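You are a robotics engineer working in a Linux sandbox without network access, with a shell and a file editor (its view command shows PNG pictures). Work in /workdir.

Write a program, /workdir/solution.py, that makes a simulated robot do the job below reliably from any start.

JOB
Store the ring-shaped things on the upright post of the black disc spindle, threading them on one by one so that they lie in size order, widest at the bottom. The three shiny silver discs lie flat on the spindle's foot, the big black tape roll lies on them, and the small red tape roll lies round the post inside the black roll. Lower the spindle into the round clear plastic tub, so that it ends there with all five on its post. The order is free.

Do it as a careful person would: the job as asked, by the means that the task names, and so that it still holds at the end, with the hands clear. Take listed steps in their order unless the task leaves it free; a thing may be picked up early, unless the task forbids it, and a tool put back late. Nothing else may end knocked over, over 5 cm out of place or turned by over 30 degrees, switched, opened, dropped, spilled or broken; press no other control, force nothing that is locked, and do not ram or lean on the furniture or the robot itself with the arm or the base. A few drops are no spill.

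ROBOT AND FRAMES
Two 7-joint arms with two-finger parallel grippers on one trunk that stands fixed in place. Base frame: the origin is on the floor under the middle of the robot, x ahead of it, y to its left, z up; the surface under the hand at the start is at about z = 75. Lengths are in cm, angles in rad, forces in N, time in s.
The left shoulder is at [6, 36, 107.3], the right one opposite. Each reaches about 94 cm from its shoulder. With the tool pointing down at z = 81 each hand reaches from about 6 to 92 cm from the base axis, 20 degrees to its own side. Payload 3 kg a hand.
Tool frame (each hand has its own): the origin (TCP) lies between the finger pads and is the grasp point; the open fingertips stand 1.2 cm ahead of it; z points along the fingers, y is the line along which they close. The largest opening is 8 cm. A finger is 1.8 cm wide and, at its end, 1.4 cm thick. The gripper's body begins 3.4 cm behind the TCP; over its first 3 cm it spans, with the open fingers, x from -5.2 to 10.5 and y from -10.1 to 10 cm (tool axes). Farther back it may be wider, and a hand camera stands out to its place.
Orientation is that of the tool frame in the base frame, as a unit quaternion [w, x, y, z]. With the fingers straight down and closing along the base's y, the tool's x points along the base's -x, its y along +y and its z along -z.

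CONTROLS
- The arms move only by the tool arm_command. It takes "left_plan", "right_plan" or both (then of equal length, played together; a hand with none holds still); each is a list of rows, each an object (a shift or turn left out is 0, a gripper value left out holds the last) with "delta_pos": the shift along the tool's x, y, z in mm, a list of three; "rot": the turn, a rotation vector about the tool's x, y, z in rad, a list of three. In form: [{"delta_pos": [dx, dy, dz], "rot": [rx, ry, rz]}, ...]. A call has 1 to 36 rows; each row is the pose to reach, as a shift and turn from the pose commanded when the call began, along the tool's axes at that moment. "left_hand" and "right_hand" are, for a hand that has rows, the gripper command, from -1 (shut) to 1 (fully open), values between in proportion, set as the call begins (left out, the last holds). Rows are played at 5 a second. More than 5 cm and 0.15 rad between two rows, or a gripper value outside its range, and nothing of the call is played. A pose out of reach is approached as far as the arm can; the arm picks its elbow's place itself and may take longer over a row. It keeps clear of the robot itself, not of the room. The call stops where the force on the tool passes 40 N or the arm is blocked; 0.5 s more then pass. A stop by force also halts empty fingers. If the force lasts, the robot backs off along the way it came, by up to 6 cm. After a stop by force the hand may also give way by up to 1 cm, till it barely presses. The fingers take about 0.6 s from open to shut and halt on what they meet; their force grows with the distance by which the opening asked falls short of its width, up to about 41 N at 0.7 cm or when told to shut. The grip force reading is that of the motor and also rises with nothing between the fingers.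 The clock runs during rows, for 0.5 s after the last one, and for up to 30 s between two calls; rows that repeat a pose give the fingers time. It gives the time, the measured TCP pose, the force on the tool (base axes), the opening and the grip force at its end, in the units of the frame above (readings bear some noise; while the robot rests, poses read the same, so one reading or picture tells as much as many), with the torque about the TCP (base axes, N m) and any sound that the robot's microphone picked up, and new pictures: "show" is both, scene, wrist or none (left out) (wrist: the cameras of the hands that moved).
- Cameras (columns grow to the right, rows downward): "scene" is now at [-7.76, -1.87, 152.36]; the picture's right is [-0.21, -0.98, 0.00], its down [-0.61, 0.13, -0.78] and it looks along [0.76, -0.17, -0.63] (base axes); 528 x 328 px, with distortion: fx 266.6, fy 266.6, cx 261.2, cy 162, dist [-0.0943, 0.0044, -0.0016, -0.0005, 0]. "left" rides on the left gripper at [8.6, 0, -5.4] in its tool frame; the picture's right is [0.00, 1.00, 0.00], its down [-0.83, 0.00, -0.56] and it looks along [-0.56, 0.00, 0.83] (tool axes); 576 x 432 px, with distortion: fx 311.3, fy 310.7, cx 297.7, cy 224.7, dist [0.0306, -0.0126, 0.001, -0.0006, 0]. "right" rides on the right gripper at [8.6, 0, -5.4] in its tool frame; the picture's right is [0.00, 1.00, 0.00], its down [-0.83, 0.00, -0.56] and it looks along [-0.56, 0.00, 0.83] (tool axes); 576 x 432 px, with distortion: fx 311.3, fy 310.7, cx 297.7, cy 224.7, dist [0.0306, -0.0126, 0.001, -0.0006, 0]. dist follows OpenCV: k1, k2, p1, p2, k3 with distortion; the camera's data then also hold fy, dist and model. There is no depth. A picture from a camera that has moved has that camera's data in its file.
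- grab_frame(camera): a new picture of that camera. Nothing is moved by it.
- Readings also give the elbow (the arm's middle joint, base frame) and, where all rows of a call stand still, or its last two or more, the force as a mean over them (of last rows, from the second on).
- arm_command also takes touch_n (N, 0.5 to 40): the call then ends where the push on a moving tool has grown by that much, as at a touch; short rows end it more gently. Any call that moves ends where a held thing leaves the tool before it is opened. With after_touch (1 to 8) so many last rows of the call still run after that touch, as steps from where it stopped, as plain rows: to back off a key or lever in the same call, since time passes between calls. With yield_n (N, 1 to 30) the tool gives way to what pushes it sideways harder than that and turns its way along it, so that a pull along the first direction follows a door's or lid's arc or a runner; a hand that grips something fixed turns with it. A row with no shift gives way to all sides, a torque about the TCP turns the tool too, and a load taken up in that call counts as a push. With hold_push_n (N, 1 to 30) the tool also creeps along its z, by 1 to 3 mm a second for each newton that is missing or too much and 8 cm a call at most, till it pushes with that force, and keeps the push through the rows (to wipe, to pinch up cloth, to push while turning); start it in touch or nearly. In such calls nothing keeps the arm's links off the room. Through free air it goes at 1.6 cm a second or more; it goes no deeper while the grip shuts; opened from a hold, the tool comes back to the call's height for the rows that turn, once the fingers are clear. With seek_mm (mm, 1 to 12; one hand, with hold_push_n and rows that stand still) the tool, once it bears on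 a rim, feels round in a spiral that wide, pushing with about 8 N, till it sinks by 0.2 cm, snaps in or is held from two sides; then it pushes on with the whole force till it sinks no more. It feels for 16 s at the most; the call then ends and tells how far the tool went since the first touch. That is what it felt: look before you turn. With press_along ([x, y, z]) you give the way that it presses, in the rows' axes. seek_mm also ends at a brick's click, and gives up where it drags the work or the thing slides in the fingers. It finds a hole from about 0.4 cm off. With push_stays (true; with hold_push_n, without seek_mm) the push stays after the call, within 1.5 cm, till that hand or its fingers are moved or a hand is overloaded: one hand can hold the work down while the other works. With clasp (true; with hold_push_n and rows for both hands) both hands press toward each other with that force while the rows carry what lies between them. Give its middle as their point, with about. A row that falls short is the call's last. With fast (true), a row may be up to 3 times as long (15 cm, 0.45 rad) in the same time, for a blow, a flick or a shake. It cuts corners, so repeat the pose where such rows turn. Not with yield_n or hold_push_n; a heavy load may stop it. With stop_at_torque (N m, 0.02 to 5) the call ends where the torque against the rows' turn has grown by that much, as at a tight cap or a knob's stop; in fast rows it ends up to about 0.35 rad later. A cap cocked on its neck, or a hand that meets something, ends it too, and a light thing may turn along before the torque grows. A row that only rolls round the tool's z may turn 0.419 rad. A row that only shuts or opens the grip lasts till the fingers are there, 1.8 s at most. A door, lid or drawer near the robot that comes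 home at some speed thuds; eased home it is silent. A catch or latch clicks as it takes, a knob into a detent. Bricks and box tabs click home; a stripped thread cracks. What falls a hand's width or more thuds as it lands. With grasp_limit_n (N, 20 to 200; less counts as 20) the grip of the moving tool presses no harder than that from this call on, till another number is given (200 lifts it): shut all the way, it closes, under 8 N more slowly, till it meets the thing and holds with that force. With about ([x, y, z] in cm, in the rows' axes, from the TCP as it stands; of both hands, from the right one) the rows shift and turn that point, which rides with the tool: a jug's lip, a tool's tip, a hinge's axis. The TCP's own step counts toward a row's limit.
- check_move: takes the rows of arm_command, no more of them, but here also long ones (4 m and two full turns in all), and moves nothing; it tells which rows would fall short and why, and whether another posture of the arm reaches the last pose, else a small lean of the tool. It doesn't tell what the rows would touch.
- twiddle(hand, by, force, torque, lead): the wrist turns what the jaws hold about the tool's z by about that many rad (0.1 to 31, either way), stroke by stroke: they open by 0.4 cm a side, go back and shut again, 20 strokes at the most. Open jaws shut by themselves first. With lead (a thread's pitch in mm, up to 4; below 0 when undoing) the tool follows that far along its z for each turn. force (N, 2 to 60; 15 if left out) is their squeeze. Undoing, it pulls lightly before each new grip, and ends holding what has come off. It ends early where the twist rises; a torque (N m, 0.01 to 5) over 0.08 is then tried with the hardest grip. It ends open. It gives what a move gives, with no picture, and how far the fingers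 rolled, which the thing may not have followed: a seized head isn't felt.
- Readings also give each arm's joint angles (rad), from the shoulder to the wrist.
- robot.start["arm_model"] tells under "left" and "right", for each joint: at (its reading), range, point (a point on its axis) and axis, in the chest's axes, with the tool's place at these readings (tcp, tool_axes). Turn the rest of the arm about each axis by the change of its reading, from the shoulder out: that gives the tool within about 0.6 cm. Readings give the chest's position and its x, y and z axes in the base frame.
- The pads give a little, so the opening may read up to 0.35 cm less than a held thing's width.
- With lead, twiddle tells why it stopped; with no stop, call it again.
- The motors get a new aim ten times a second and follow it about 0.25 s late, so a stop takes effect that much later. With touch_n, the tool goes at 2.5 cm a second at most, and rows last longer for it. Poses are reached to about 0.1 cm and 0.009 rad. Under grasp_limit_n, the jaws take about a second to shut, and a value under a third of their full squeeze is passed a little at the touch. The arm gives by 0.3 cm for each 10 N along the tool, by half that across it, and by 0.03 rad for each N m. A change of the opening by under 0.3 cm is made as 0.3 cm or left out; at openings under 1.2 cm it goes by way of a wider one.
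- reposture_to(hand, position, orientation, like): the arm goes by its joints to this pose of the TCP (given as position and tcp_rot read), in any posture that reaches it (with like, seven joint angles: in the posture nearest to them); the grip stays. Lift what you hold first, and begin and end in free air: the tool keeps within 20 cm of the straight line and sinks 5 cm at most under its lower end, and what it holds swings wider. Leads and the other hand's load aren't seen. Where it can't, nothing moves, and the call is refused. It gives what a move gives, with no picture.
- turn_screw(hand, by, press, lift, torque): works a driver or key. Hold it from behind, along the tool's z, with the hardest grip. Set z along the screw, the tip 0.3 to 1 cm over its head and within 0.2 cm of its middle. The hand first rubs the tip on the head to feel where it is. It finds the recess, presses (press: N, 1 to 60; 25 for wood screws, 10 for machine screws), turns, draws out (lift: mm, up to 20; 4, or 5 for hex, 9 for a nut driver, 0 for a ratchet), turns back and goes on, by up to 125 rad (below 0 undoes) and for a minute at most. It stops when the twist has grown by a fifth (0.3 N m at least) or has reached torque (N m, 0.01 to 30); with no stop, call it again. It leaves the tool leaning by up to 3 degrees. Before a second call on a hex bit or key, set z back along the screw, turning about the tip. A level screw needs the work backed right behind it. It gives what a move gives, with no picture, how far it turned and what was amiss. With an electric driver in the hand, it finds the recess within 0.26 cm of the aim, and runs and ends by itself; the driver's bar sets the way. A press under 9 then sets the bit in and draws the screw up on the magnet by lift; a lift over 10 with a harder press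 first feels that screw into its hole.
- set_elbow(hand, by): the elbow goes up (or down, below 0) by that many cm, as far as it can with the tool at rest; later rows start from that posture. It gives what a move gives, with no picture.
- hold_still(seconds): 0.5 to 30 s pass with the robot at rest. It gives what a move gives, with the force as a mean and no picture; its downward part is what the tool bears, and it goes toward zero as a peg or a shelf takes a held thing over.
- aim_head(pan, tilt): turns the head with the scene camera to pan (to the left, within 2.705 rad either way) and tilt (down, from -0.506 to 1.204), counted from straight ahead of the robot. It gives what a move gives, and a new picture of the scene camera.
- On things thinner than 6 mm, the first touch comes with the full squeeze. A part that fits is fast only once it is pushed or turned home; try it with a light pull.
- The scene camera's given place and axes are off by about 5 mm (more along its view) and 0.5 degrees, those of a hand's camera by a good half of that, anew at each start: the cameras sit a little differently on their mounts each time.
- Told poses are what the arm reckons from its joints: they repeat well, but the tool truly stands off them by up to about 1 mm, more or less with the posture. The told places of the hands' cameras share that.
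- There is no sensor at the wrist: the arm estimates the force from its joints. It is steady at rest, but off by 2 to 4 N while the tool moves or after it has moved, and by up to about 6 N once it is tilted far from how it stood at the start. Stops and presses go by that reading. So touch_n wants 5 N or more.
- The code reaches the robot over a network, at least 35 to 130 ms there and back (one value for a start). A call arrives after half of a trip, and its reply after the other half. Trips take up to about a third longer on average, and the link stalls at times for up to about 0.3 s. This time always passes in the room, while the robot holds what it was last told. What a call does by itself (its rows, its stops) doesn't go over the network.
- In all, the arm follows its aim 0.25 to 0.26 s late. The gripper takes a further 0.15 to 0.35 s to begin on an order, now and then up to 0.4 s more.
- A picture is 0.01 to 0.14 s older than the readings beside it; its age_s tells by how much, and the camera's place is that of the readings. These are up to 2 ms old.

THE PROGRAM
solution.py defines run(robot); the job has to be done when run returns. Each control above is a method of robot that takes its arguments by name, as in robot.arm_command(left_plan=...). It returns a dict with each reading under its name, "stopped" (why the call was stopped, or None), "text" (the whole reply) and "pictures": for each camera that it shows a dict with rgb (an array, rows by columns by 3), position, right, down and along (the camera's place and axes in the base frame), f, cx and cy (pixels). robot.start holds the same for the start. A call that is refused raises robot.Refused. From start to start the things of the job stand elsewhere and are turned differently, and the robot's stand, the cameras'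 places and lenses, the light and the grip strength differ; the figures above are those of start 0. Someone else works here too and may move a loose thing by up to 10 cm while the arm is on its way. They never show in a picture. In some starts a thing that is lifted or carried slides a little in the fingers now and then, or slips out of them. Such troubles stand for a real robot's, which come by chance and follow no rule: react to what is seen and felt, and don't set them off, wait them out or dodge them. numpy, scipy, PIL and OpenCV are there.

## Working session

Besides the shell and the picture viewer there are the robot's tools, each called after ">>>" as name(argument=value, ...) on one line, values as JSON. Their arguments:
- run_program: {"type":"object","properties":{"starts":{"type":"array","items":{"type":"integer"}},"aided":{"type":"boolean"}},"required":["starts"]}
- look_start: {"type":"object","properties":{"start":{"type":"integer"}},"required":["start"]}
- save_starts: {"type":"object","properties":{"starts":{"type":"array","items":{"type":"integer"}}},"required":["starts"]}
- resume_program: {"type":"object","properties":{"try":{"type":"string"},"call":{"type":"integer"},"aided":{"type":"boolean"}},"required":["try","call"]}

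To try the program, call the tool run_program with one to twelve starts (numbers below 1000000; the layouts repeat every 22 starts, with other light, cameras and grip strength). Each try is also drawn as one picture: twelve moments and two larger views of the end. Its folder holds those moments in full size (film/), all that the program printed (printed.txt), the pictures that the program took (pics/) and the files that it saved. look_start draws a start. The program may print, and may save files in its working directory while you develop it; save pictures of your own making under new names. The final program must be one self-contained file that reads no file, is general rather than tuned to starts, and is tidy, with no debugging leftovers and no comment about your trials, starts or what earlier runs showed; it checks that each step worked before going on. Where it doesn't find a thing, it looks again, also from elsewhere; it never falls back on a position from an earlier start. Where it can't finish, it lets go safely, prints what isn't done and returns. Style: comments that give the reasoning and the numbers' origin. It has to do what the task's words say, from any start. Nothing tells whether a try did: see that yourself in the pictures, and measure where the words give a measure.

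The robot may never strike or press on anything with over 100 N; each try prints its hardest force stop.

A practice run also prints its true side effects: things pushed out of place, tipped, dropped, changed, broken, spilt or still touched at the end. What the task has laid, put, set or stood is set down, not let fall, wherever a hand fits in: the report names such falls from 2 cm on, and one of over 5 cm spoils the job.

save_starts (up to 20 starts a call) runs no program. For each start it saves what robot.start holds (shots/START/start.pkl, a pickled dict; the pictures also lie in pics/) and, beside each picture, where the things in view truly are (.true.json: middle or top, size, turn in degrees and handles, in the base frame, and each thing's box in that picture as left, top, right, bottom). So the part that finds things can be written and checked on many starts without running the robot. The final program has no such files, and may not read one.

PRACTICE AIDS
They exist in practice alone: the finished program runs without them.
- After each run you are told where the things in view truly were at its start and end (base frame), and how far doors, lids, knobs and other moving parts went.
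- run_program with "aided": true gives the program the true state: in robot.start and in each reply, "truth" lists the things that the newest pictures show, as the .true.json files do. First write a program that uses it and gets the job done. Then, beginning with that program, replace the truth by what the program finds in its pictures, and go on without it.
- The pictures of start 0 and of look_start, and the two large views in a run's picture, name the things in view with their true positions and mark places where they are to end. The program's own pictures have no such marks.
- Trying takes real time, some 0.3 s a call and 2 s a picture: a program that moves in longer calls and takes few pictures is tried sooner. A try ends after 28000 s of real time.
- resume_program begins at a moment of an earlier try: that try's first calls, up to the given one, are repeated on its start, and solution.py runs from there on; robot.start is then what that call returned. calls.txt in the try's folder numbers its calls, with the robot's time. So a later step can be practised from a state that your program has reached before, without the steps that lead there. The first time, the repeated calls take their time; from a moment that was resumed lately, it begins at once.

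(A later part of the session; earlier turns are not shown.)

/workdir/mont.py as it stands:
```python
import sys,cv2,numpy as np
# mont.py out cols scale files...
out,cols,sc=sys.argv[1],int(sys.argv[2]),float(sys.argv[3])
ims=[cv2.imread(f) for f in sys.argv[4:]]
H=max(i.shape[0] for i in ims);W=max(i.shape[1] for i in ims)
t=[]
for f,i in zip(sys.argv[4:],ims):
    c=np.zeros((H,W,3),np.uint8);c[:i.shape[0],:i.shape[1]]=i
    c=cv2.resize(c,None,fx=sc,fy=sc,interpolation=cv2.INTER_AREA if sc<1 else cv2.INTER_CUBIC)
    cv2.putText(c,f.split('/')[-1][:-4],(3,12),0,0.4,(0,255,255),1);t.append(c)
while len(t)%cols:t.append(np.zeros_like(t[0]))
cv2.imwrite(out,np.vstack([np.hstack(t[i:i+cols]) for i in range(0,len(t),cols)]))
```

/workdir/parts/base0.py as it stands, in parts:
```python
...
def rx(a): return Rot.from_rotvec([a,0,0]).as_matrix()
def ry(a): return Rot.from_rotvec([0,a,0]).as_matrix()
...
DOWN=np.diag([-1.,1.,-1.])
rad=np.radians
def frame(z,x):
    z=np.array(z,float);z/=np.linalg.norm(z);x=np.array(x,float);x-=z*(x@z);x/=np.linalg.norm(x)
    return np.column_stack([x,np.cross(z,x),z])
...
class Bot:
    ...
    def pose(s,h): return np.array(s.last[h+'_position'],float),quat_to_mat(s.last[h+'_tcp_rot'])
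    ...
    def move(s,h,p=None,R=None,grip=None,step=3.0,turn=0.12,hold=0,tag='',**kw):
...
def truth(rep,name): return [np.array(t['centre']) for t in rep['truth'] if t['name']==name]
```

>>> resume_program(try="011_start1", call=170, aided=true)

```text
start 1: the program ran to its end; ended at 272 s after 33 calls; force stops 0; side effects: disc spindle is still touched; picture: runs/012_start1/film.png
truly, at the start (base frame, cm): blank disc middle [50.6, 29.0, 75.1], turned 90.0 degrees; disc spindle middle [62.5, 10.0, 80.5], turned -90.0 degrees; blank disc middle [49.5, 9.0, 75.1], turned -90.0 degrees; blank disc middle [49.5, -7.0, 75.1], turned -90.0 degrees; duct tape middle [62.5, -7.0, 77.4], turned -90.0 degrees; insulating tape middle [64.9, 52.0, 75.9], turned -63.0 degrees; clear disc tub middle [50.8, -25.8, 78.6], turned 101.0 degrees; spare white queen middle [72.2, 15.5, 76.5], turned -90.0 degrees; wooden piece tray middle [73.2, 18.5, 75.7], turned -86.0 degrees; clock lever middle [75.8, -7.0, 80.0], turned to 3.5 degrees (shut -4.0, open 4.0); clock reset key middle [71.5, -10.0, 76.7], slid to -0.0 (shut 0.0, open 0.2); spare black queen middle [74.7, 14.7, 76.5], turned -90.0 degrees; clock plus one minute key middle [71.5, -7.6, 76.7], slid to -0.0 (shut 0.0, open 0.2)
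truly, at the end (base frame, cm): blank disc middle [46.0, 36.7, 75.1], turned 90.0 degrees; disc spindle middle [50.2, -25.5, 88.7], turned -90.0 degrees; blank disc middle [50.2, -25.5, 83.9], turned -91.0 degrees; blank disc middle [50.3, -25.5, 84.0], turned -91.0 degrees; duct tape middle [50.4, -25.5, 86.5], turned -91.0 degrees; insulating tape middle [50.1, -25.5, 85.0], turned -103.0 degrees; clear disc tub middle [50.8, -25.6, 78.6], turned 103.0 degrees; clock reset key middle [71.5, -10.0, 76.7], slid to -0.0 (shut 0.0, open 0.2); clock plus one minute key middle [71.5, -7.6, 76.7], slid to -0.0 (shut 0.0, open 0.2); clock start and pause key middle [71.5, -5.2, 76.7], slid to -0.0 (shut 0.0, open 0.2); clock lever middle [75.8, -7.0, 80.0], turned to 3.5 degrees (shut -4.0, open 4.0); kitchen scale middle [80.5, -27.0, 75.9], turned -90.0 degrees; chess clock middle [74.5, -7.0, 77.3], turned -90.0 degrees; pen middle [77.0, -45.0, 75.5], turned -10.0 degrees; stubby screwdriver middle [78.0, -51.0, 76.6], turned 10.0 degrees; white jack plug middle [81.5, -1.4, 75.4], turned 9.0 degrees
truly, parts that move: clock lever turns from -4 (shut) to 4 (open) degrees: 3.5 at the start, 3.5 to 3.5 on the way, 3.5 at the end; clock reset key slides from 0 (shut) to 2 (open) mm: -0 at the start, -0 to -0 on the way, -0 at the end; clock plus one minute key slides from 0 (shut) to 2 (open) mm: -0 at the start, -0 to -0 on the way, -0 at the end; clock start and pause key slides from 0 (shut) to 2 (open) mm: -0 at the start, -0 to -0 on the way, -0 at the end; carton lid turns from 0 (shut) to 150 (open) degrees: -0 at the start, -0 to -0 on the way, -0 at the end; far chessboard half turns from 180 (shut) to 0 (open) degrees: -0 at the start, -0 to -0 on the way,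 -0 at the end; tester clear key slides from 0 (shut) to 2 (open) mm: -0 at the start, -0 to -0 on the way, -0 at the end; tester ping key slides from 0 (shut) to 2 (open) mm: -0 at the start, -0 to -0 on the way, -0 at the end
above [50.74, -25.79, 92.04] [1.0, 1.1, -1.0] [-0.26, 0.09, -0.02] False [('ndle', [50.8, -25.8, 88.6], 0), (' tub', [50.8, -25.8, 78.6], 0)]
in [50.74, -25.78, 85.47] [-1.2, 2.1, -2.1] [-0.27, -0.13, 0.04] False [('ndle', [50.8, -25.7, 82.0], 0), (' tub', [50.8, -25.8, 78.6], 0)]
side [51.73, -25.82, 85.48] [-0.9, -1.9, -2.8] [0.04, -0.16, -0.04] False [('ndle', [51.8, -25.8, 82.0], 0), (' tub', [51.6, -25.8, 78.6], 0)]
side [50.76, -25.75, 85.47] [-0.2, 0.8, -3.7] [-0.13, 0.04, -0.01] False [('ndle', [50.8, -25.8, 82.0], 0), (' tub', [50.9, -25.8, 78.6], 0)]
side [50.76, -24.82, 85.51] [0.2, -1.5, -3.2] [-0.04, 0.14, 0.1] False [('ndle', [50.8, -24.8, 82.1], 1), (' tub', [50.9, -25.0, 78.6], 0)]
side [50.73, -25.81, 85.53] [0.1, 1.0, -1.8] [-0.29, 0.19, 0.01] False [('ndle', [50.8, -25.8, 82.1], 0), (' tub', [50.8, -25.6, 78.6], 0)]
out [50.75, -25.63, 92.21] [-0.7, 0.0, -2.7] [-0.18, 0.02, -0.04] False [('ndle', [50.8, -25.7, 88.7], 0), (' tub', [50.8, -25.6, 78.6], 0)]
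off [0.25, 0] [51.06, -25.65, 91.23] [-2.1, 1.7, -1.9] [-0.3, -0.14, 0.05] True [('ndle', [51.1, -25.7, 87.8], 0), (' tub', [50.8, -25.6, 78.7], 0)]
out [50.78, -25.61, 92.19] [-1.0, 0.1, -1.3] [0.05, -0.16, 0.07] False [('ndle', [50.8, -25.6, 88.7], 0), (' tub', [50.8, -25.6, 78.6], 0)]
off [0, 0.4] [50.78, -25.22, 91.27] [0.5, 2.2, -1.4] [-0.32, 0.13, 0.13] True [('ndle', [50.8, -25.2, 87.8], 0), (' tub', [50.8, -25.6, 78.6], 0)]
out [50.79, -25.57, 92.25] [-1.9, 0.9, -3.3] [-0.18, -0.19, -0.02] False [('ndle', [50.8, -25.6, 88.8], 1), (' tub', [50.8, -25.6, 78.6], 0)]
off [-0.6, 0] [50.2, -25.61, 91.25] [-3.1, 0.8, -1.5] [-0.22, -0.35, 0.12] True [('ndle', [50.2, -25.6, 87.8], 0), (' tub', [50.8, -25.6, 78.6], 0)]
```

```bash
cd /workdir; ls runs/011_start1/pics/*.png | xargs -n1 basename | tr '\n' ' '; python3 mont.py my/a.png 4 0.62 $(ls runs/011_start1/pics/*.png | awk 'NR==3||NR==5||NR==9||NR==11||NR==15||NR==24') $(ls runs/011_start1/pics/*.png | tail -16 | awk 'NR==1||NR==4||NR==6||NR==7||NR==10||NR==12||NR==13||NR==14||NR==15||NR==16')
```

```text
085_right.png 088_left.png 090_right.png 091_left.png 092_left.png 094_right.png 097_left.png 098_right.png 101_right.png 103_right.png 104_left.png 105_right.png 108_right.png 109_left.png 110_right.png 114_right.png 116_right.png 124_right.png 126_left.png 127_right.png 129_right.png 130_left.png 133_right.png 134_left.png 137_left.png 139_left.png 140_right.png 141_left.png 144_left.png 145_right.png 146_left.png 149_left.png 151_left.png 160_left.png 161_left.png 164_left.png 168_left.png 170_left.png 174_left.png 179_right.png 180_right.png 184_right.png 186_right.png 189_right.png 192_right.png 195_right.png 200_right.png 202_right.png 205_right.png 208_right.png 
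```

View /workdir/my/a.png

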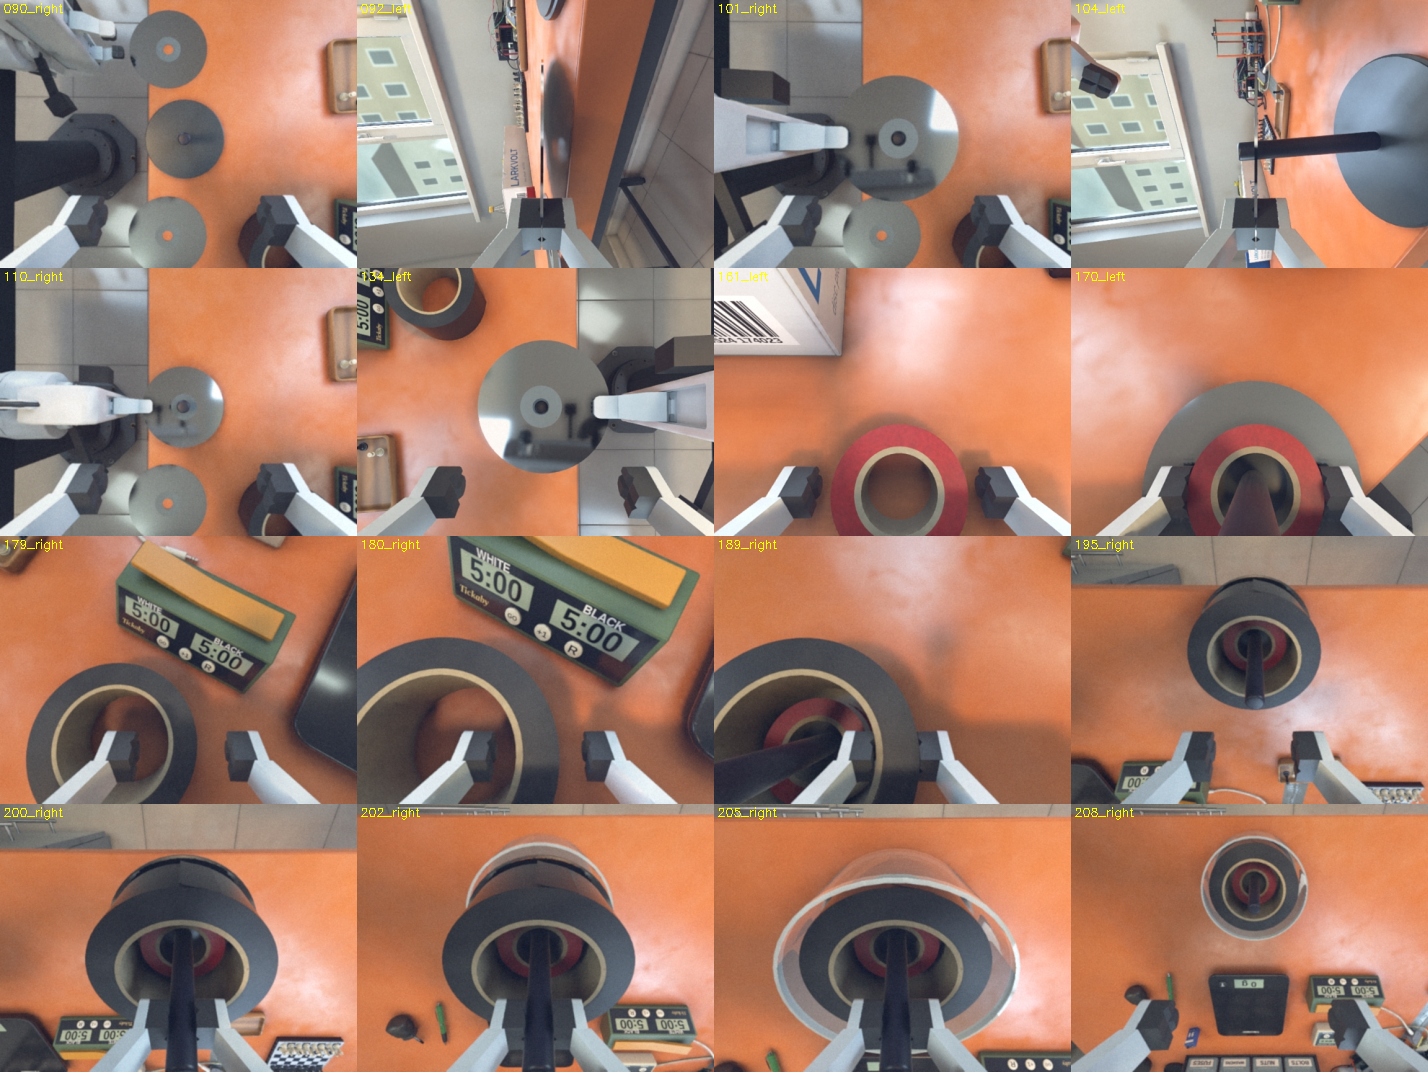

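```bash
cd /workdir
cat parts/base0.py > solution.py; cat >> solution.py <<'E'
def run(robot):
    b=Bot(robot); h='right'; b.rep=lambda *a,**k:None
    def tr(tag):
        r=robot.grab_frame(camera=h); l=b.last
        print(tag,l[h+'_position'],l[h+'_wrist_force'],bool(l['stopped']),[(t['name'][-4:],t['centre'],t['tilt']) for t in r['truth'] if t['name'] in ('disc spindle','clear disc tub')])
        return truth(r,'clear disc tub')[0]
    tu=np.array([50.8,-25.8,0])
    R=rx(rad(-6))@DOWN   # +y edge is low
    def foot(p,R,**k): b.move(h,np.array(p)-9*R[:,2],R,**k); return b.last['stopped']
    for off in ([0,0],[0.3,0],[-0.3,0],[0,0.3],[0,-0.3],[.45,0]):
        t=np.r_[tu[:2]+off,82.3]
        foot(t+[0,-1.3,1.2],R)
        s=[bool(foot(t+[0,-1.3,0.25],R,step=0.2,touch_n=6))]
        s+=[bool(foot(t+[0,-0.0,0.2],R,step=0.2,touch_n=6))]
        s+=[bool(foot(t+[0,0.45,0.1],R,step=0.2,touch_n=6))]
        s+=[bool(foot(t+[0,0.55,-1.2],R,step=0.2,touch_n=6))]
        if not s[-1]: s+=[bool(foot(t+[0,0.4,-1.6],DOWN,step=0.2,turn=0.02,touch_n=6))]
        tu=tr('off %s %s'%(off,s))
        foot([tu[0],tu[1],83.6],DOWN,step=0.5); 
        tu=tr('   out')
E
```

```text
(no output)
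```

>>> resume_program(try="011_start1", call=170, aided=true)

```text
start 1: the program ran to its end; ended at 309 s after 54 calls; force stops 0; side effects: disc spindle is still touched; picture: runs/013_start1/film.png
truly, at the start (base frame, cm): blank disc middle [50.6, 29.0, 75.1], turned 90.0 degrees; disc spindle middle [62.5, 10.0, 80.5], turned -90.0 degrees; blank disc middle [49.5, 9.0, 75.1], turned -90.0 degrees; blank disc middle [49.5, -7.0, 75.1], turned -90.0 degrees; duct tape middle [62.5, -7.0, 77.4], turned -90.0 degrees; insulating tape middle [64.9, 52.0, 75.9], turned -63.0 degrees; clear disc tub middle [50.8, -25.8, 78.6], turned 101.0 degrees; spare white queen middle [72.2, 15.5, 76.5], turned -90.0 degrees; wooden piece tray middle [73.2, 18.5, 75.7], turned -86.0 degrees; clock lever middle [75.8, -7.0, 80.0], turned to 3.5 degrees (shut -4.0, open 4.0); clock reset key middle [71.5, -10.0, 76.7], slid to -0.0 (shut 0.0, open 0.2); spare black queen middle [74.7, 14.7, 76.5], turned -90.0 degrees; clock plus one minute key middle [71.5, -7.6, 76.7], slid to -0.0 (shut 0.0, open 0.2)
truly, at the end (base frame, cm): blank disc middle [46.0, 36.7, 75.1], turned 90.0 degrees; disc spindle middle [51.5, -22.8, 89.2], turned -90.0 degrees; blank disc middle [51.5, -22.8, 84.3], turned -91.0 degrees; blank disc middle [51.6, -22.8, 84.5], turned -91.0 degrees; duct tape middle [51.7, -22.5, 86.9], turned -90.0 degrees; insulating tape middle [51.4, -22.6, 85.5], turned -103.0 degrees; clear disc tub middle [51.5, -22.8, 78.6], turned 107.0 degrees; clock reset key middle [71.5, -10.0, 76.7], slid to -0.0 (shut 0.0, open 0.2); clock plus one minute key middle [71.5, -7.6, 76.7], slid to -0.0 (shut 0.0, open 0.2); clock start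 and pause key middle [71.5, -5.2, 76.7], slid to -0.0 (shut 0.0, open 0.2); clock lever middle [75.8, -7.0, 80.0], turned to 3.5 degrees (shut -4.0, open 4.0); chess clock middle [74.5, -7.0, 77.3], turned -90.0 degrees; kitchen scale middle [80.5, -27.0, 75.9], turned -90.0 degrees; pen middle [77.0, -45.0, 75.5], turned -10.0 degrees; white jack plug middle [81.5, -1.4, 75.4], turned 9.0 degrees; stubby screwdriver middle [78.0, -51.0, 76.6], turned 10.0 degrees
truly, parts that move: clock lever turns from -4 (shut) to 4 (open) degrees: 3.5 at the start, 3.5 to 3.5 on the way, 3.5 at the end; clock reset key slides from 0 (shut) to 2 (open) mm: -0 at the start, -0 to -0 on the way, -0 at the end; clock plus one minute key slides from 0 (shut) to 2 (open) mm: -0 at the start, -0 to -0 on the way, -0 at the end; clock start and pause key slides from 0 (shut) to 2 (open) mm: -0 at the start, -0 to -0 on the way, -0 at the end; kitchen scale tare button slides from 0 (shut) to 2 (open) mm: -0 at the start, -0 to -0 on the way, -0 at the end
off [0, 0] [False, False, False, False, False] [50.79, -25.35, 89.8] [-1.9, 0.3, -3.9] False [('ndle', [50.8, -25.4, 86.3], 1), (' tub', [50.8, -25.3, 78.6], 0)]
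   out [50.79, -25.35, 92.53] [-0.5, 1.8, -4.4] False [('ndle', [50.8, -25.3, 89.1], 0), (' tub', [50.8, -25.3, 78.6], 0)]
off [0.3, 0] [False, False, False, False, False] [51.12, -24.92, 89.75] [1.0, -0.4, -3.4] False [('ndle', [51.2, -24.9, 86.3], 0), (' tub', [51.1, -24.8, 78.6], 0)]
   out [51.05, -24.87, 92.6] [1.3, -1.2, -3.7] False [('ndle', [51.1, -24.8, 89.1], 0), (' tub', [51.1, -24.8, 78.6], 0)]
off [-0.3, 0] [False, False, False, False, False] [50.83, -24.4, 89.68] [-0.1, 0.0, -1.8] False [('ndle', [50.9, -24.4, 86.2], 0), (' tub', [50.9, -24.3, 78.6], 0)]
   out [50.83, -24.32, 92.69] [-0.2, -1.8, -2.6] False [('ndle', [50.8, -24.3, 89.2], 0), (' tub', [50.9, -24.3, 78.6], 0)]
off [0, 0.3] [False, False, False, False, False] [50.93, -23.61, 89.72] [-1.8, -0.5, -3.9] False [('ndle', [51.0, -23.6, 86.2], 0), (' tub', [51.0, -23.5, 78.6], 0)]
   out [50.96, -23.47, 92.46] [-0.6, 1.5, -5.4] False [('ndle', [51.0, -23.5, 89.0], 0), (' tub', [51.0, -23.5, 78.6], 0)]
off [0, -0.3] [False, False, False, False, False] [50.98, -23.39, 89.68] [0.9, 1.1, -3.1] False [('ndle', [51.0, -23.4, 86.2], 0), (' tub', [51.0, -23.3, 78.6], 0)]
   out [50.96, -23.29, 92.59] [-0.4, 1.2, -1.5] False [('ndle', [51.0, -23.3, 89.1], 0), (' tub', [51.0, -23.3, 78.6], 0)]
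off [0.45, 0] [False, False, False, False, False] [51.45, -22.87, 89.63] [0.3, -0.7, -3.8] False [('ndle', [51.5, -22.8, 86.1], 0), (' tub', [51.5, -22.8, 78.6], 0)]
   out [51.49, -22.77, 92.65] [1.6, -0.4, -1.5] False [('ndle', [51.5, -22.8, 89.2], 0), (' tub', [51.5, -22.8, 78.6], 0)]
```

```bash
cd /workdir; sed -n 78,86p runs/011_start1/calls.txt; cat parts/base0.py > solution.py; cat >> solution.py <<'E'
def run(robot):
    b=Bot(robot); h='left'; b.rep=lambda *a,**k:None
    S=ry(rad(8))@frame([1,0,0],[0,-1,0]); a=S[:,2]*5.68
    def tr(tag):
        r=robot.grab_frame(camera='right'); l=b.last
        print(tag,l[h+'_position'],l[h+'_wrist_force'],l[h+'_moment'],l[h+'_gripper_width'],bool(l['stopped']),[(t['centre'],t['tilt']) for t in r['truth'] if t['name'] in ('disc spindle','blank disc') and abs(t['centre'][1]-9)<6])
        return truth(r,'disc spindle')[0]
    sp=tr('start')
    for off in ([0,0.12],[0,-0.2],[0.2,0],[-0.2,0],[0,0.3],[0.6,0],[0,0]):
        c=np.r_[sp[:2]+off,86]+[0,0.08,0]
        b.move(h,c+[0,0,0.5]-a,S); tr('  above')
        b.move(h,c+[0,0,-1]-a,S,step=0.1,touch_n=5); sp=tr(str(off))
        if off!=[0,0]:
            p,_=b.pose(h); b.move(h,[p[0],p[1],88],S,step=0.4)
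    p,_=b.pose(h)
    b.move(h,[p[0],p[1],76.5],S,step=0.4,touch_n=5); tr('bottom')
    p,_=b.pose(h)
    b.move(h,p+[0,0,0.6],S)
    b.move(h,grip=1.25); tr('open')
    b.move(h,p+[-3,0,0.6],S,step=0.4); tr('back')
E
```

```text
78 97.3 s arm_command
79 99.5 s arm_command
80 101.5 s arm_command
81 101.6 s grab_frame
82 102.5 s arm_command
83 102.8 s grab_frame
84 103.6 s arm_command
85 103.7 s grab_frame
86 106.7 s arm_command
```

>>> resume_program(try="011_start1", call=81, aided=true)

```text
start 1: the program ran to its end; ended at 143 s after 42 calls; force stops 0; side effects: none; picture: runs/014_start1/film.png
truly, at the start (base frame, cm): blank disc middle [50.6, 29.0, 75.1], turned 90.0 degrees; disc spindle middle [62.5, 10.0, 80.5], turned -90.0 degrees; blank disc middle [49.5, 9.0, 75.1], turned -90.0 degrees; blank disc middle [49.5, -7.0, 75.1], turned -90.0 degrees; duct tape middle [62.5, -7.0, 77.4], turned -90.0 degrees; insulating tape middle [64.9, 52.0, 75.9], turned -63.0 degrees; clear disc tub middle [50.8, -25.8, 78.6], turned 101.0 degrees; spare white queen middle [72.2, 15.5, 76.5], turned -90.0 degrees; wooden piece tray middle [73.2, 18.5, 75.7], turned -86.0 degrees; clock lever middle [75.8, -7.0, 80.0], turned to 3.5 degrees (shut -4.0, open 4.0); clock reset key middle [71.5, -10.0, 76.7], slid to -0.0 (shut 0.0, open 0.2); spare black queen middle [74.7, 14.7, 76.5], turned -90.0 degrees; clock plus one minute key middle [71.5, -7.6, 76.7], slid to -0.0 (shut 0.0, open 0.2)
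truly, at the end (base frame, cm): blank disc middle [46.0, 36.7, 75.1], turned 90.0 degrees; disc spindle middle [48.4, 9.0, 80.5], turned -90.0 degrees; blank disc middle [48.5, 9.0, 85.6], turned -90.0 degrees; blank disc middle [45.9, -5.8, 75.1], turned -90.0 degrees; duct tape middle [62.5, -7.0, 77.4], turned -90.0 degrees; insulating tape middle [64.9, 52.0, 75.9], turned -63.0 degrees; clear disc tub middle [50.8, -25.8, 78.6], turned 101.0 degrees; clock start and pause key middle [71.5, -5.2, 76.7], slid to -0.0 (shut 0.0, open 0.2); spare white queen middle [72.2, 15.5, 76.5], turned -90.0 degrees; clock lever middle [75.8, -7.0, 80.0], turned to 3.5 degrees (shut -4.0, open 4.0); spare black queen middle [74.7, 14.7, 76.5], turned -90.0 degrees; chess clock middle [74.5, -7.0, 77.3], turned -90.0 degrees; wooden piece tray middle [73.2, 18.5, 75.7], turned -86.0 degrees; white jack plug middle [81.5, -1.4, 75.4], turned 9.0 degrees; white serial lead middle [83.7, 7.2, 75.5]; white rook middle [79.6, 29.6, 77.0], turned -98.0 degrees
truly, parts that move: clock lever turns from -4 (shut) to 4 (open) degrees: 3.5 at the start, 3.5 to 3.5 on the way, 3.5 at the end; clock reset key slides from 0 (shut) to 2 (open) mm: -0 at the start, -0 to -0 on the way, -0 at the end; clock plus one minute key slides from 0 (shut) to 2 (open) mm: -0 at the start, -0 to -0 on the way, -0 at the end; clock start and pause key slides from 0 (shut) to 2 (open) mm: -0 at the start, -0 to -0 on the way, -0 at the end
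start [42.83, 8.95, 87.98] [-1.4, -1.1, 0.7] [0.15, 0.13, 0.19] 0.06 False [([48.4, 9.0, 80.5], 0), ([48.5, 8.9, 87.2], 8)]
  above [42.74, 9.26, 87.27] [-3.0, -0.9, -0.5] [0.16, -0.12, 0.21] 0.06 False [([48.4, 9.0, 80.5], 0), ([48.4, 9.2, 86.5], 8)]
[0, 0.12] [42.8, 9.17, 86.57] [-2.3, -0.6, 3.5] [0.05, -0.24, 0.19] 0.07 True [([48.4, 9.0, 80.5], 0), ([48.5, 9.2, 86.0], 5)]
  above [42.74, 8.83, 87.28] [-2.7, -1.6, 0.1] [0.24, 0.04, 0.19] 0.06 False [([48.4, 9.0, 80.5], 0), ([48.5, 8.8, 86.5], 8)]
[0, -0.2] [42.78, 8.85, 86.63] [-2.7, -1.7, 2.2] [0.09, -0.54, 0.18] 0.08 True [([48.5, 9.0, 80.5], 0), ([48.5, 8.8, 86.1], 5)]
  above [43.13, 9.04, 87.3] [-2.0, 0.9, 0.2] [0.29, -0.05, 0.22] 0.06 False [([48.5, 9.0, 80.5], 0), ([48.8, 9.0, 86.5], 8)]
[0.2, 0] [43.09, 9.03, 86.66] [-1.1, -0.4, 2.6] [0.25, -0.21, 0.24] 0.07 True [([48.5, 9.0, 80.5], 0), ([48.8, 9.0, 86.0], 7)]
  above [42.64, 9.03, 87.28] [-2.5, 0.0, 0.1] [0.26, 0.03, -0.08] 0.06 False [([48.5, 9.0, 80.5], 0), ([48.4, 8.9, 86.5], 8)]
[-0.2, 0] [42.71, 9.09, 85.85] [-1.7, -0.2, 1.3] [0.01, 0.21, 0.14] 0.06 False [([48.5, 9.0, 80.5], 0), ([48.5, 9.0, 85.0], 8)]
  above [42.93, 9.38, 87.26] [-1.5, -0.9, 0.6] [0.29, 0.01, 0.18] 0.06 False [([48.5, 9.0, 80.5], 0), ([48.7, 9.3, 86.5], 8)]
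[0, 0.3] [42.88, 9.35, 86.68] [-1.2, 1.0, 3.4] [0.09, 0.07, 0.06] 0.07 True [([48.5, 9.0, 80.5], 0), ([48.6, 9.3, 86.1], 6)]
  above [43.5, 9.1, 87.28] [-1.9, -0.9, -0.3] [0.27, -0.08, 0.3] 0.06 False [([48.5, 9.0, 80.5], 0), ([49.2, 9.1, 86.4], 8)]
[0.6, 0] [43.48, 9.15, 86.67] [-2.0, -0.5, 2.3] [0.05, 0.07, 0.06] 0.07 True [([48.5, 9.0, 80.5], 0), ([49.2, 9.1, 86.0], 7)]
  above [42.92, 9.08, 87.25] [-1.3, 0.4, -0.2] [0.07, 0.17, 0.34] 0.06 False [([48.5, 9.0, 80.5], 0), ([48.6, 9.0, 86.5], 8)]
[0, 0] [42.84, 9.02, 86.61] [-2.3, -0.2, 1.9] [0.06, -0.05, 0.23] 0.07 True [([48.5, 9.0, 80.5], 0), ([48.6, 9.0, 86.0], 6)]
bottom [42.81, 9.01, 86.23] [-2.3, -0.5, 6.0] [0.05, -0.33, 0.1] 0.13 True [([48.5, 9.0, 80.5], 0), ([48.6, 9.0, 86.0], 2)]
open [42.85, 9.1, 86.61] [-1.6, -0.1, 0.0] [0.05, 0.12, 0.08] 1.27 False [([48.4, 9.0, 80.5], 0), ([48.6, 9.0, 85.9], 13)]
back [39.82, 8.99, 86.8] [-1.5, -0.7, 0.3] [0.31, -0.11, 0.22] 1.27 False [([48.4, 9.0, 80.5], 0), ([48.5, 9.0, 85.6], 35)]
```

```bash
cd /workdir
cat parts/base0.py > solution.py; cat >> solution.py <<'E'
def run(robot):
    b=Bot(robot); h='left'; b.rep=lambda *a,**k:None
    p,_=b.pose('right'); b.move('right',p+[0,0,4],grip=0)
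    def tr(tag):
        r=robot.grab_frame(camera='right'); l=b.last
        if tag: print(tag,l[h+'_position'],l[h+'_wrist_force'],'STOP' if l['stopped'] else 'in','SHORT'*('out of reach' in l['text']),[(t['centre'],t['tilt']) for t in r['truth'] if t['name'] in ('disc spindle','blank disc') and abs(t['centre'][1]-9)<6])
        return truth(r,'disc spindle')[0]
    def path(pts,R,step,**kw):
        p0,R0=b.pose(h); rows=[]; last=p0; w=Rot.from_matrix(R0.T@R).as_rotvec()
        for p in pts:
            n=int(np.ceil(np.linalg.norm(p-last)/step))
            rows+=[{'delta_pos':(10*R0.T@(last+(p-last)*k/n-p0)).tolist(),'rot':w.tolist()} for k in range(1,n+1)]; last=p
        b.last=robot.arm_command(left_plan=rows,**kw)
    sp=tr('')
    for th in (16,):
      S=ry(rad(th))@frame([1,0,0],[0,-1,0]); z=S[:,2]; a=z*5.72
      for off in ([0,0,0],[0,0.15,0],[0,-0.15,0],[0.2,0,0],[-0.2,0,0],[0,0.3,0],[0,-0.3,0],[0,0.15,0.1],[0,-0.15,-0.1],[0.1,0.15,-0.2],[0,0.2,0.18]):
        c=np.r_[sp[:2],86.14]+off-a
        b.move(h,c+0.55*z+[0,0,0.6],S,step=0.5,turn=0.04)
        path([c+0.55*z,c-0.3*z,c-0.35*z+[0,0,-0.6],c-0.1*z+[0,0,-1.3]],S,0.13,touch_n=5); tr('%d %s'%(th,off))
        p,_=b.pose(h); b.move(h,[p[0],p[1],88.8],S,step=0.4); sp=tr('')
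E
```

```text
(no output)
```

>>> resume_program(try="011_start1", call=81, aided=true)

```text
start 1: the program ran to its end; ended at 188 s after 57 calls; force stops 0; side effects: blank disc is still touched; picture: runs/015_start1/film.png
truly, at the start (base frame, cm): blank disc middle [50.6, 29.0, 75.1], turned 90.0 degrees; disc spindle middle [62.5, 10.0, 80.5], turned -90.0 degrees; blank disc middle [49.5, 9.0, 75.1], turned -90.0 degrees; blank disc middle [49.5, -7.0, 75.1], turned -90.0 degrees; duct tape middle [62.5, -7.0, 77.4], turned -90.0 degrees; insulating tape middle [64.9, 52.0, 75.9], turned -63.0 degrees; clear disc tub middle [50.8, -25.8, 78.6], turned 101.0 degrees; spare white queen middle [72.2, 15.5, 76.5], turned -90.0 degrees; wooden piece tray middle [73.2, 18.5, 75.7], turned -86.0 degrees; clock lever middle [75.8, -7.0, 80.0], turned to 3.5 degrees (shut -4.0, open 4.0); clock reset key middle [71.5, -10.0, 76.7], slid to -0.0 (shut 0.0, open 0.2); spare black queen middle [74.7, 14.7, 76.5], turned -90.0 degrees; clock plus one minute key middle [71.5, -7.6, 76.7], slid to -0.0 (shut 0.0, open 0.2)
truly, at the end (base frame, cm): blank disc middle [46.0, 36.7, 75.1], turned 90.0 degrees; disc spindle middle [46.3, 8.8, 80.5], turned -89.0 degrees; blank disc middle [46.1, 8.9, 87.2], turned -90.0 degrees; blank disc middle [45.9, -5.8, 75.1], turned -90.0 degrees; duct tape middle [62.5, -7.0, 77.4], turned -90.0 degrees; clear disc tub middle [50.8, -25.8, 78.6], turned 101.0 degrees; clock start and pause key middle [71.5, -5.2, 76.7], slid to -0.0 (shut 0.0, open 0.2); spare white queen middle [72.2, 15.5, 76.5], turned -90.0 degrees; clock plus one minute key middle [71.5, -7.6, 76.7], slid to -0.0 (shut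 0.0, open 0.2); clock lever middle [75.8, -7.0, 80.0], turned to 3.5 degrees (shut -4.0, open 4.0); clock reset key middle [71.5, -10.0, 76.7], slid to -0.0 (shut 0.0, open 0.2); wooden piece tray middle [73.2, 18.5, 75.7], turned -86.0 degrees; spare black queen middle [74.7, 14.7, 76.5], turned -90.0 degrees; chess clock middle [74.5, -7.0, 77.3], turned -90.0 degrees; white serial lead middle [83.7, 7.2, 75.5]
truly, parts that move: clock lever turns from -4 (shut) to 4 (open) degrees: 3.5 at the start, 3.5 to 3.5 on the way, 3.5 at the end; clock reset key slides from 0 (shut) to 2 (open) mm: -0 at the start, -0 to -0 on the way, -0 at the end; clock plus one minute key slides from 0 (shut) to 2 (open) mm: -0 at the start, -0 to -0 on the way, -0 at the end; clock start and pause key slides from 0 (shut) to 2 (open) mm: -0 at the start, -0 to -0 on the way, -0 at the end
16 [0, 0, 0] [42.77, 9.07, 86.37] [-1.2, -1.3, 0.3] in  [([48.3, 9.0, 80.5], 0), ([48.3, 9.0, 84.8], 16)]
16 [0, 0.15, 0] [42.72, 9.15, 86.45] [-3.1, -1.0, 0.0] in  [([48.2, 9.0, 80.5], 0), ([48.3, 9.1, 84.8], 16)]
16 [0, -0.15, 0] [42.58, 8.91, 86.43] [-1.9, 1.1, 0.3] in  [([48.1, 8.9, 80.5], 0), ([48.1, 8.9, 84.8], 16)]
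16 [0.2, 0, 0] [42.8, 8.88, 86.36] [-1.2, -0.4, -0.3] in  [([48.3, 8.9, 80.5], 0), ([48.4, 8.8, 84.7], 16)]
16 [-0.2, 0, 0] [42.45, 8.88, 86.46] [-2.2, -0.4, 0.4] in  [([48.0, 8.8, 80.5], 0), ([48.0, 8.8, 84.8], 16)]
16 [0, 0.3, 0] [42.16, 9.07, 87.61] [-2.9, -1.5, 2.8] STOP  [([47.8, 8.8, 80.5], 0), ([47.8, 9.0, 86.2], 14)]
16 [0, -0.3, 0] [42.16, 8.44, 87.31] [-0.6, -0.1, 5.1] STOP  [([47.6, 8.8, 80.5], 0), ([47.8, 8.4, 86.1], 12)]
16 [0, 0.15, 0.1] [41.62, 9.01, 87.4] [-2.0, -0.1, 1.3] STOP  [([47.2, 8.9, 80.5], 0), ([47.2, 8.9, 85.8], 16)]
16 [0, -0.15, -0.1] [41.36, 8.78, 87.35] [-0.9, -1.0, 2.8] STOP  [([46.7, 8.8, 80.5], 0), ([47.0, 8.8, 85.9], 14)]
16 [0.1, 0.15, -0.2] [41.05, 8.76, 87.32] [-2.5, -0.8, 2.0] STOP  [([46.4, 8.7, 80.5], 0), ([46.7, 8.7, 85.9], 14)]
16 [0, 0.2, 0.18] [40.6, 8.9, 87.73] [-1.3, -1.9, 2.0] STOP  [([46.3, 8.8, 80.5], 0), ([46.2, 8.8, 86.2], 15)]
```

```bash
cd /workdir
cat > parts/view0.py <<'E'
import json
def load(path):
    d=json.load(open(path[:-4]+'.json')); d['rgb']=cv2.imread(path)[:,:,::-1].copy(); return d
E
python3 - <<'E'
import cv2,numpy as np
exec(open('parts/view0.py').read())
def proj(p,P):
    A=np.array([p['right'],p['down'],p['along']]); c=(P-p['position'])@A.T
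    x,y=c[...,0]/c[...,2],c[...,1]/c[...,2]; k1,k2,p1,p2,k3=p['dist']; r=x*x+y*y; f=1+k1*r+k2*r*r
    return np.stack([p['f']*(x*f+2*p1*x*y+p2*(r+2*x*x))+p['cx'],p['fy']*(y*f+p1*(r+2*y*y)+2*p2*x*y)+p['cy']],-1).astype('f4')
out=[]
for f,c,z,r in (('runs/011_start1/pics/160_left',(64.9,52),76.9,4),('runs/011_start1/pics/195_right',(47.7,8.9),80.65,8),('runs/011_start1/pics/208_right',(51,-25.8),82.3,8),('shots/0/pics/000_right',(60.8,-29.2),82.3,8),('shots/0/pics/000_right',(60.8,-29.2),75,8),('runs/011_start1/pics/090_right',(48.4,9),75.6,8)):
    p=load(f+'.png'); g=np.linspace(-r,r,481); X,Y=np.meshgrid(g+c[0],g+c[1],indexing='ij')
    uv=proj(p,np.stack([X,Y,X*0+z],-1)); im=cv2.remap(p['rgb'],uv,None,cv2.INTER_CUBIC)[:,:,::-1].copy()
    for k in range(0,481,30): im[240:244,k]=(0,255,0); im[k,240:244]=(0,255,0)
    out.append(im)
cv2.imwrite('my/a.png',np.vstack([np.hstack(out[:3]),np.hstack(out[3:])]))
import pickle
from scipy.spatial.transform import Rotation as Rot
for s in range(0,26,3):
    st=pickle.load(open(f'shots/{s}/start.pkl','rb'))
    for h in ('left','right'):
        p=st['pictures'][h]; q=st[h+'_tcp_rot']; R=Rot.from_quat(q[1:]+q[:1]).as_matrix()
        print(s,np.round(R.T@(p['position']-st[h+'_position']),2),np.round(R.T@p['along'],3),p['f'],p['cx'],p['cy'],p['rgb'].shape,p['dist'],p['model'])
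E
```

```text
0 [ 8.64 -0.08 -5.35] [-0.563 -0.001  0.827] 311.3 297.7 224.7 (432, 576, 3) [ 0.0306 -0.0126  0.001  -0.0006  0.    ] radial
0 [ 8.62  0.02 -5.43] [-0.562 -0.001  0.827] 311.3 297.7 224.7 (432, 576, 3) [ 0.0306 -0.0126  0.001  -0.0006  0.    ] radial
3 [ 8.68 -0.02 -5.35] [-0.561 -0.     0.828] 311.3 297.7 224.7 (432, 576, 3) [ 0.0306 -0.0126  0.001  -0.0006  0.    ] radial
3 [ 8.65  0.   -5.42] [-0.562 -0.001  0.827] 311.3 297.7 224.7 (432, 576, 3) [ 0.0306 -0.0126  0.001  -0.0006  0.    ] radial
6 [ 8.61  0.08 -5.34] [-0.564 -0.002  0.826] 311.3 297.7 224.7 (432, 576, 3) [ 0.0306 -0.0126  0.001  -0.0006  0.    ] radial
6 [ 8.63 -0.01 -5.43] [-0.564 -0.002  0.826] 311.3 297.7 224.7 (432, 576, 3) [ 0.0306 -0.0126  0.001  -0.0006  0.    ] radial
9 [ 8.6  -0.08 -5.35] [-0.563 -0.     0.827] 311.3 297.7 224.7 (432, 576, 3) [ 0.0306 -0.0126  0.001  -0.0006  0.    ] radial
9 [ 8.62  0.02 -5.42] [-0.563 -0.001  0.827] 311.3 297.7 224.7 (432, 576, 3) [ 0.0306 -0.0126  0.001  -0.0006  0.    ] radial
12 [ 8.65  0.   -5.39] [-0.562 -0.     0.827] 311.3 297.7 224.7 (432, 576, 3) [ 0.0306 -0.0126  0.001  -0.0006  0.    ] radial
12 [ 8.59  0.02 -5.42] [-0.563 -0.001  0.826] 311.3 297.7 224.7 (432, 576, 3) [ 0.0306 -0.0126  0.001  -0.0006  0.    ] radial
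15 [ 8.59  0.06 -5.33] [-0.562  0.     0.827] 311.3 297.7 224.7 (432, 576, 3) [ 0.0306 -0.0126  0.001  -0.0006  0.    ] radial
15 [ 8.63 -0.03 -5.44] [-0.562 -0.     0.827] 311.3 297.7 224.7 (432, 576, 3) [ 0.0306 -0.0126  0.001  -0.0006  0.    ] radial
18 [ 8.61  0.01 -5.35] [-0.562  0.001  0.827] 311.3 297.7 224.7 (432, 576, 3) [ 0.0306 -0.0126  0.001  -0.0006  0.    ] radial
18 [ 8.65  0.01 -5.43] [-0.562  0.     0.827] 311.3 297.7 224.7 (432, 576, 3) [ 0.0306 -0.0126  0.001  -0.0006  0.    ] radial
21 [ 8.63 -0.07 -5.35] [-0.561 -0.001  0.828] 311.3 297.7 224.7 (432, 576, 3) [ 0.0306 -0.0126  0.001  -0.0006  0.    ] radial
21 [ 8.61  0.04 -5.43] [-0.561 -0.001  0.827] 311.3 297.7 224.7 (432, 576, 3) [ 0.0306 -0.0126  0.001  -0.0006  0.    ] radial
24 [ 8.67 -0.06 -5.33] [-0.563  0.     0.827] 311.3 297.7 224.7 (432, 576, 3) [ 0.0306 -0.0126  0.001  -0.0006  0.    ] radial
24 [ 8.61  0.   -5.43] [-0.562  0.     0.827] 311.3 297.7 224.7 (432, 576, 3) [ 0.0306 -0.0126  0.001  -0.0006  0.    ] radial
```

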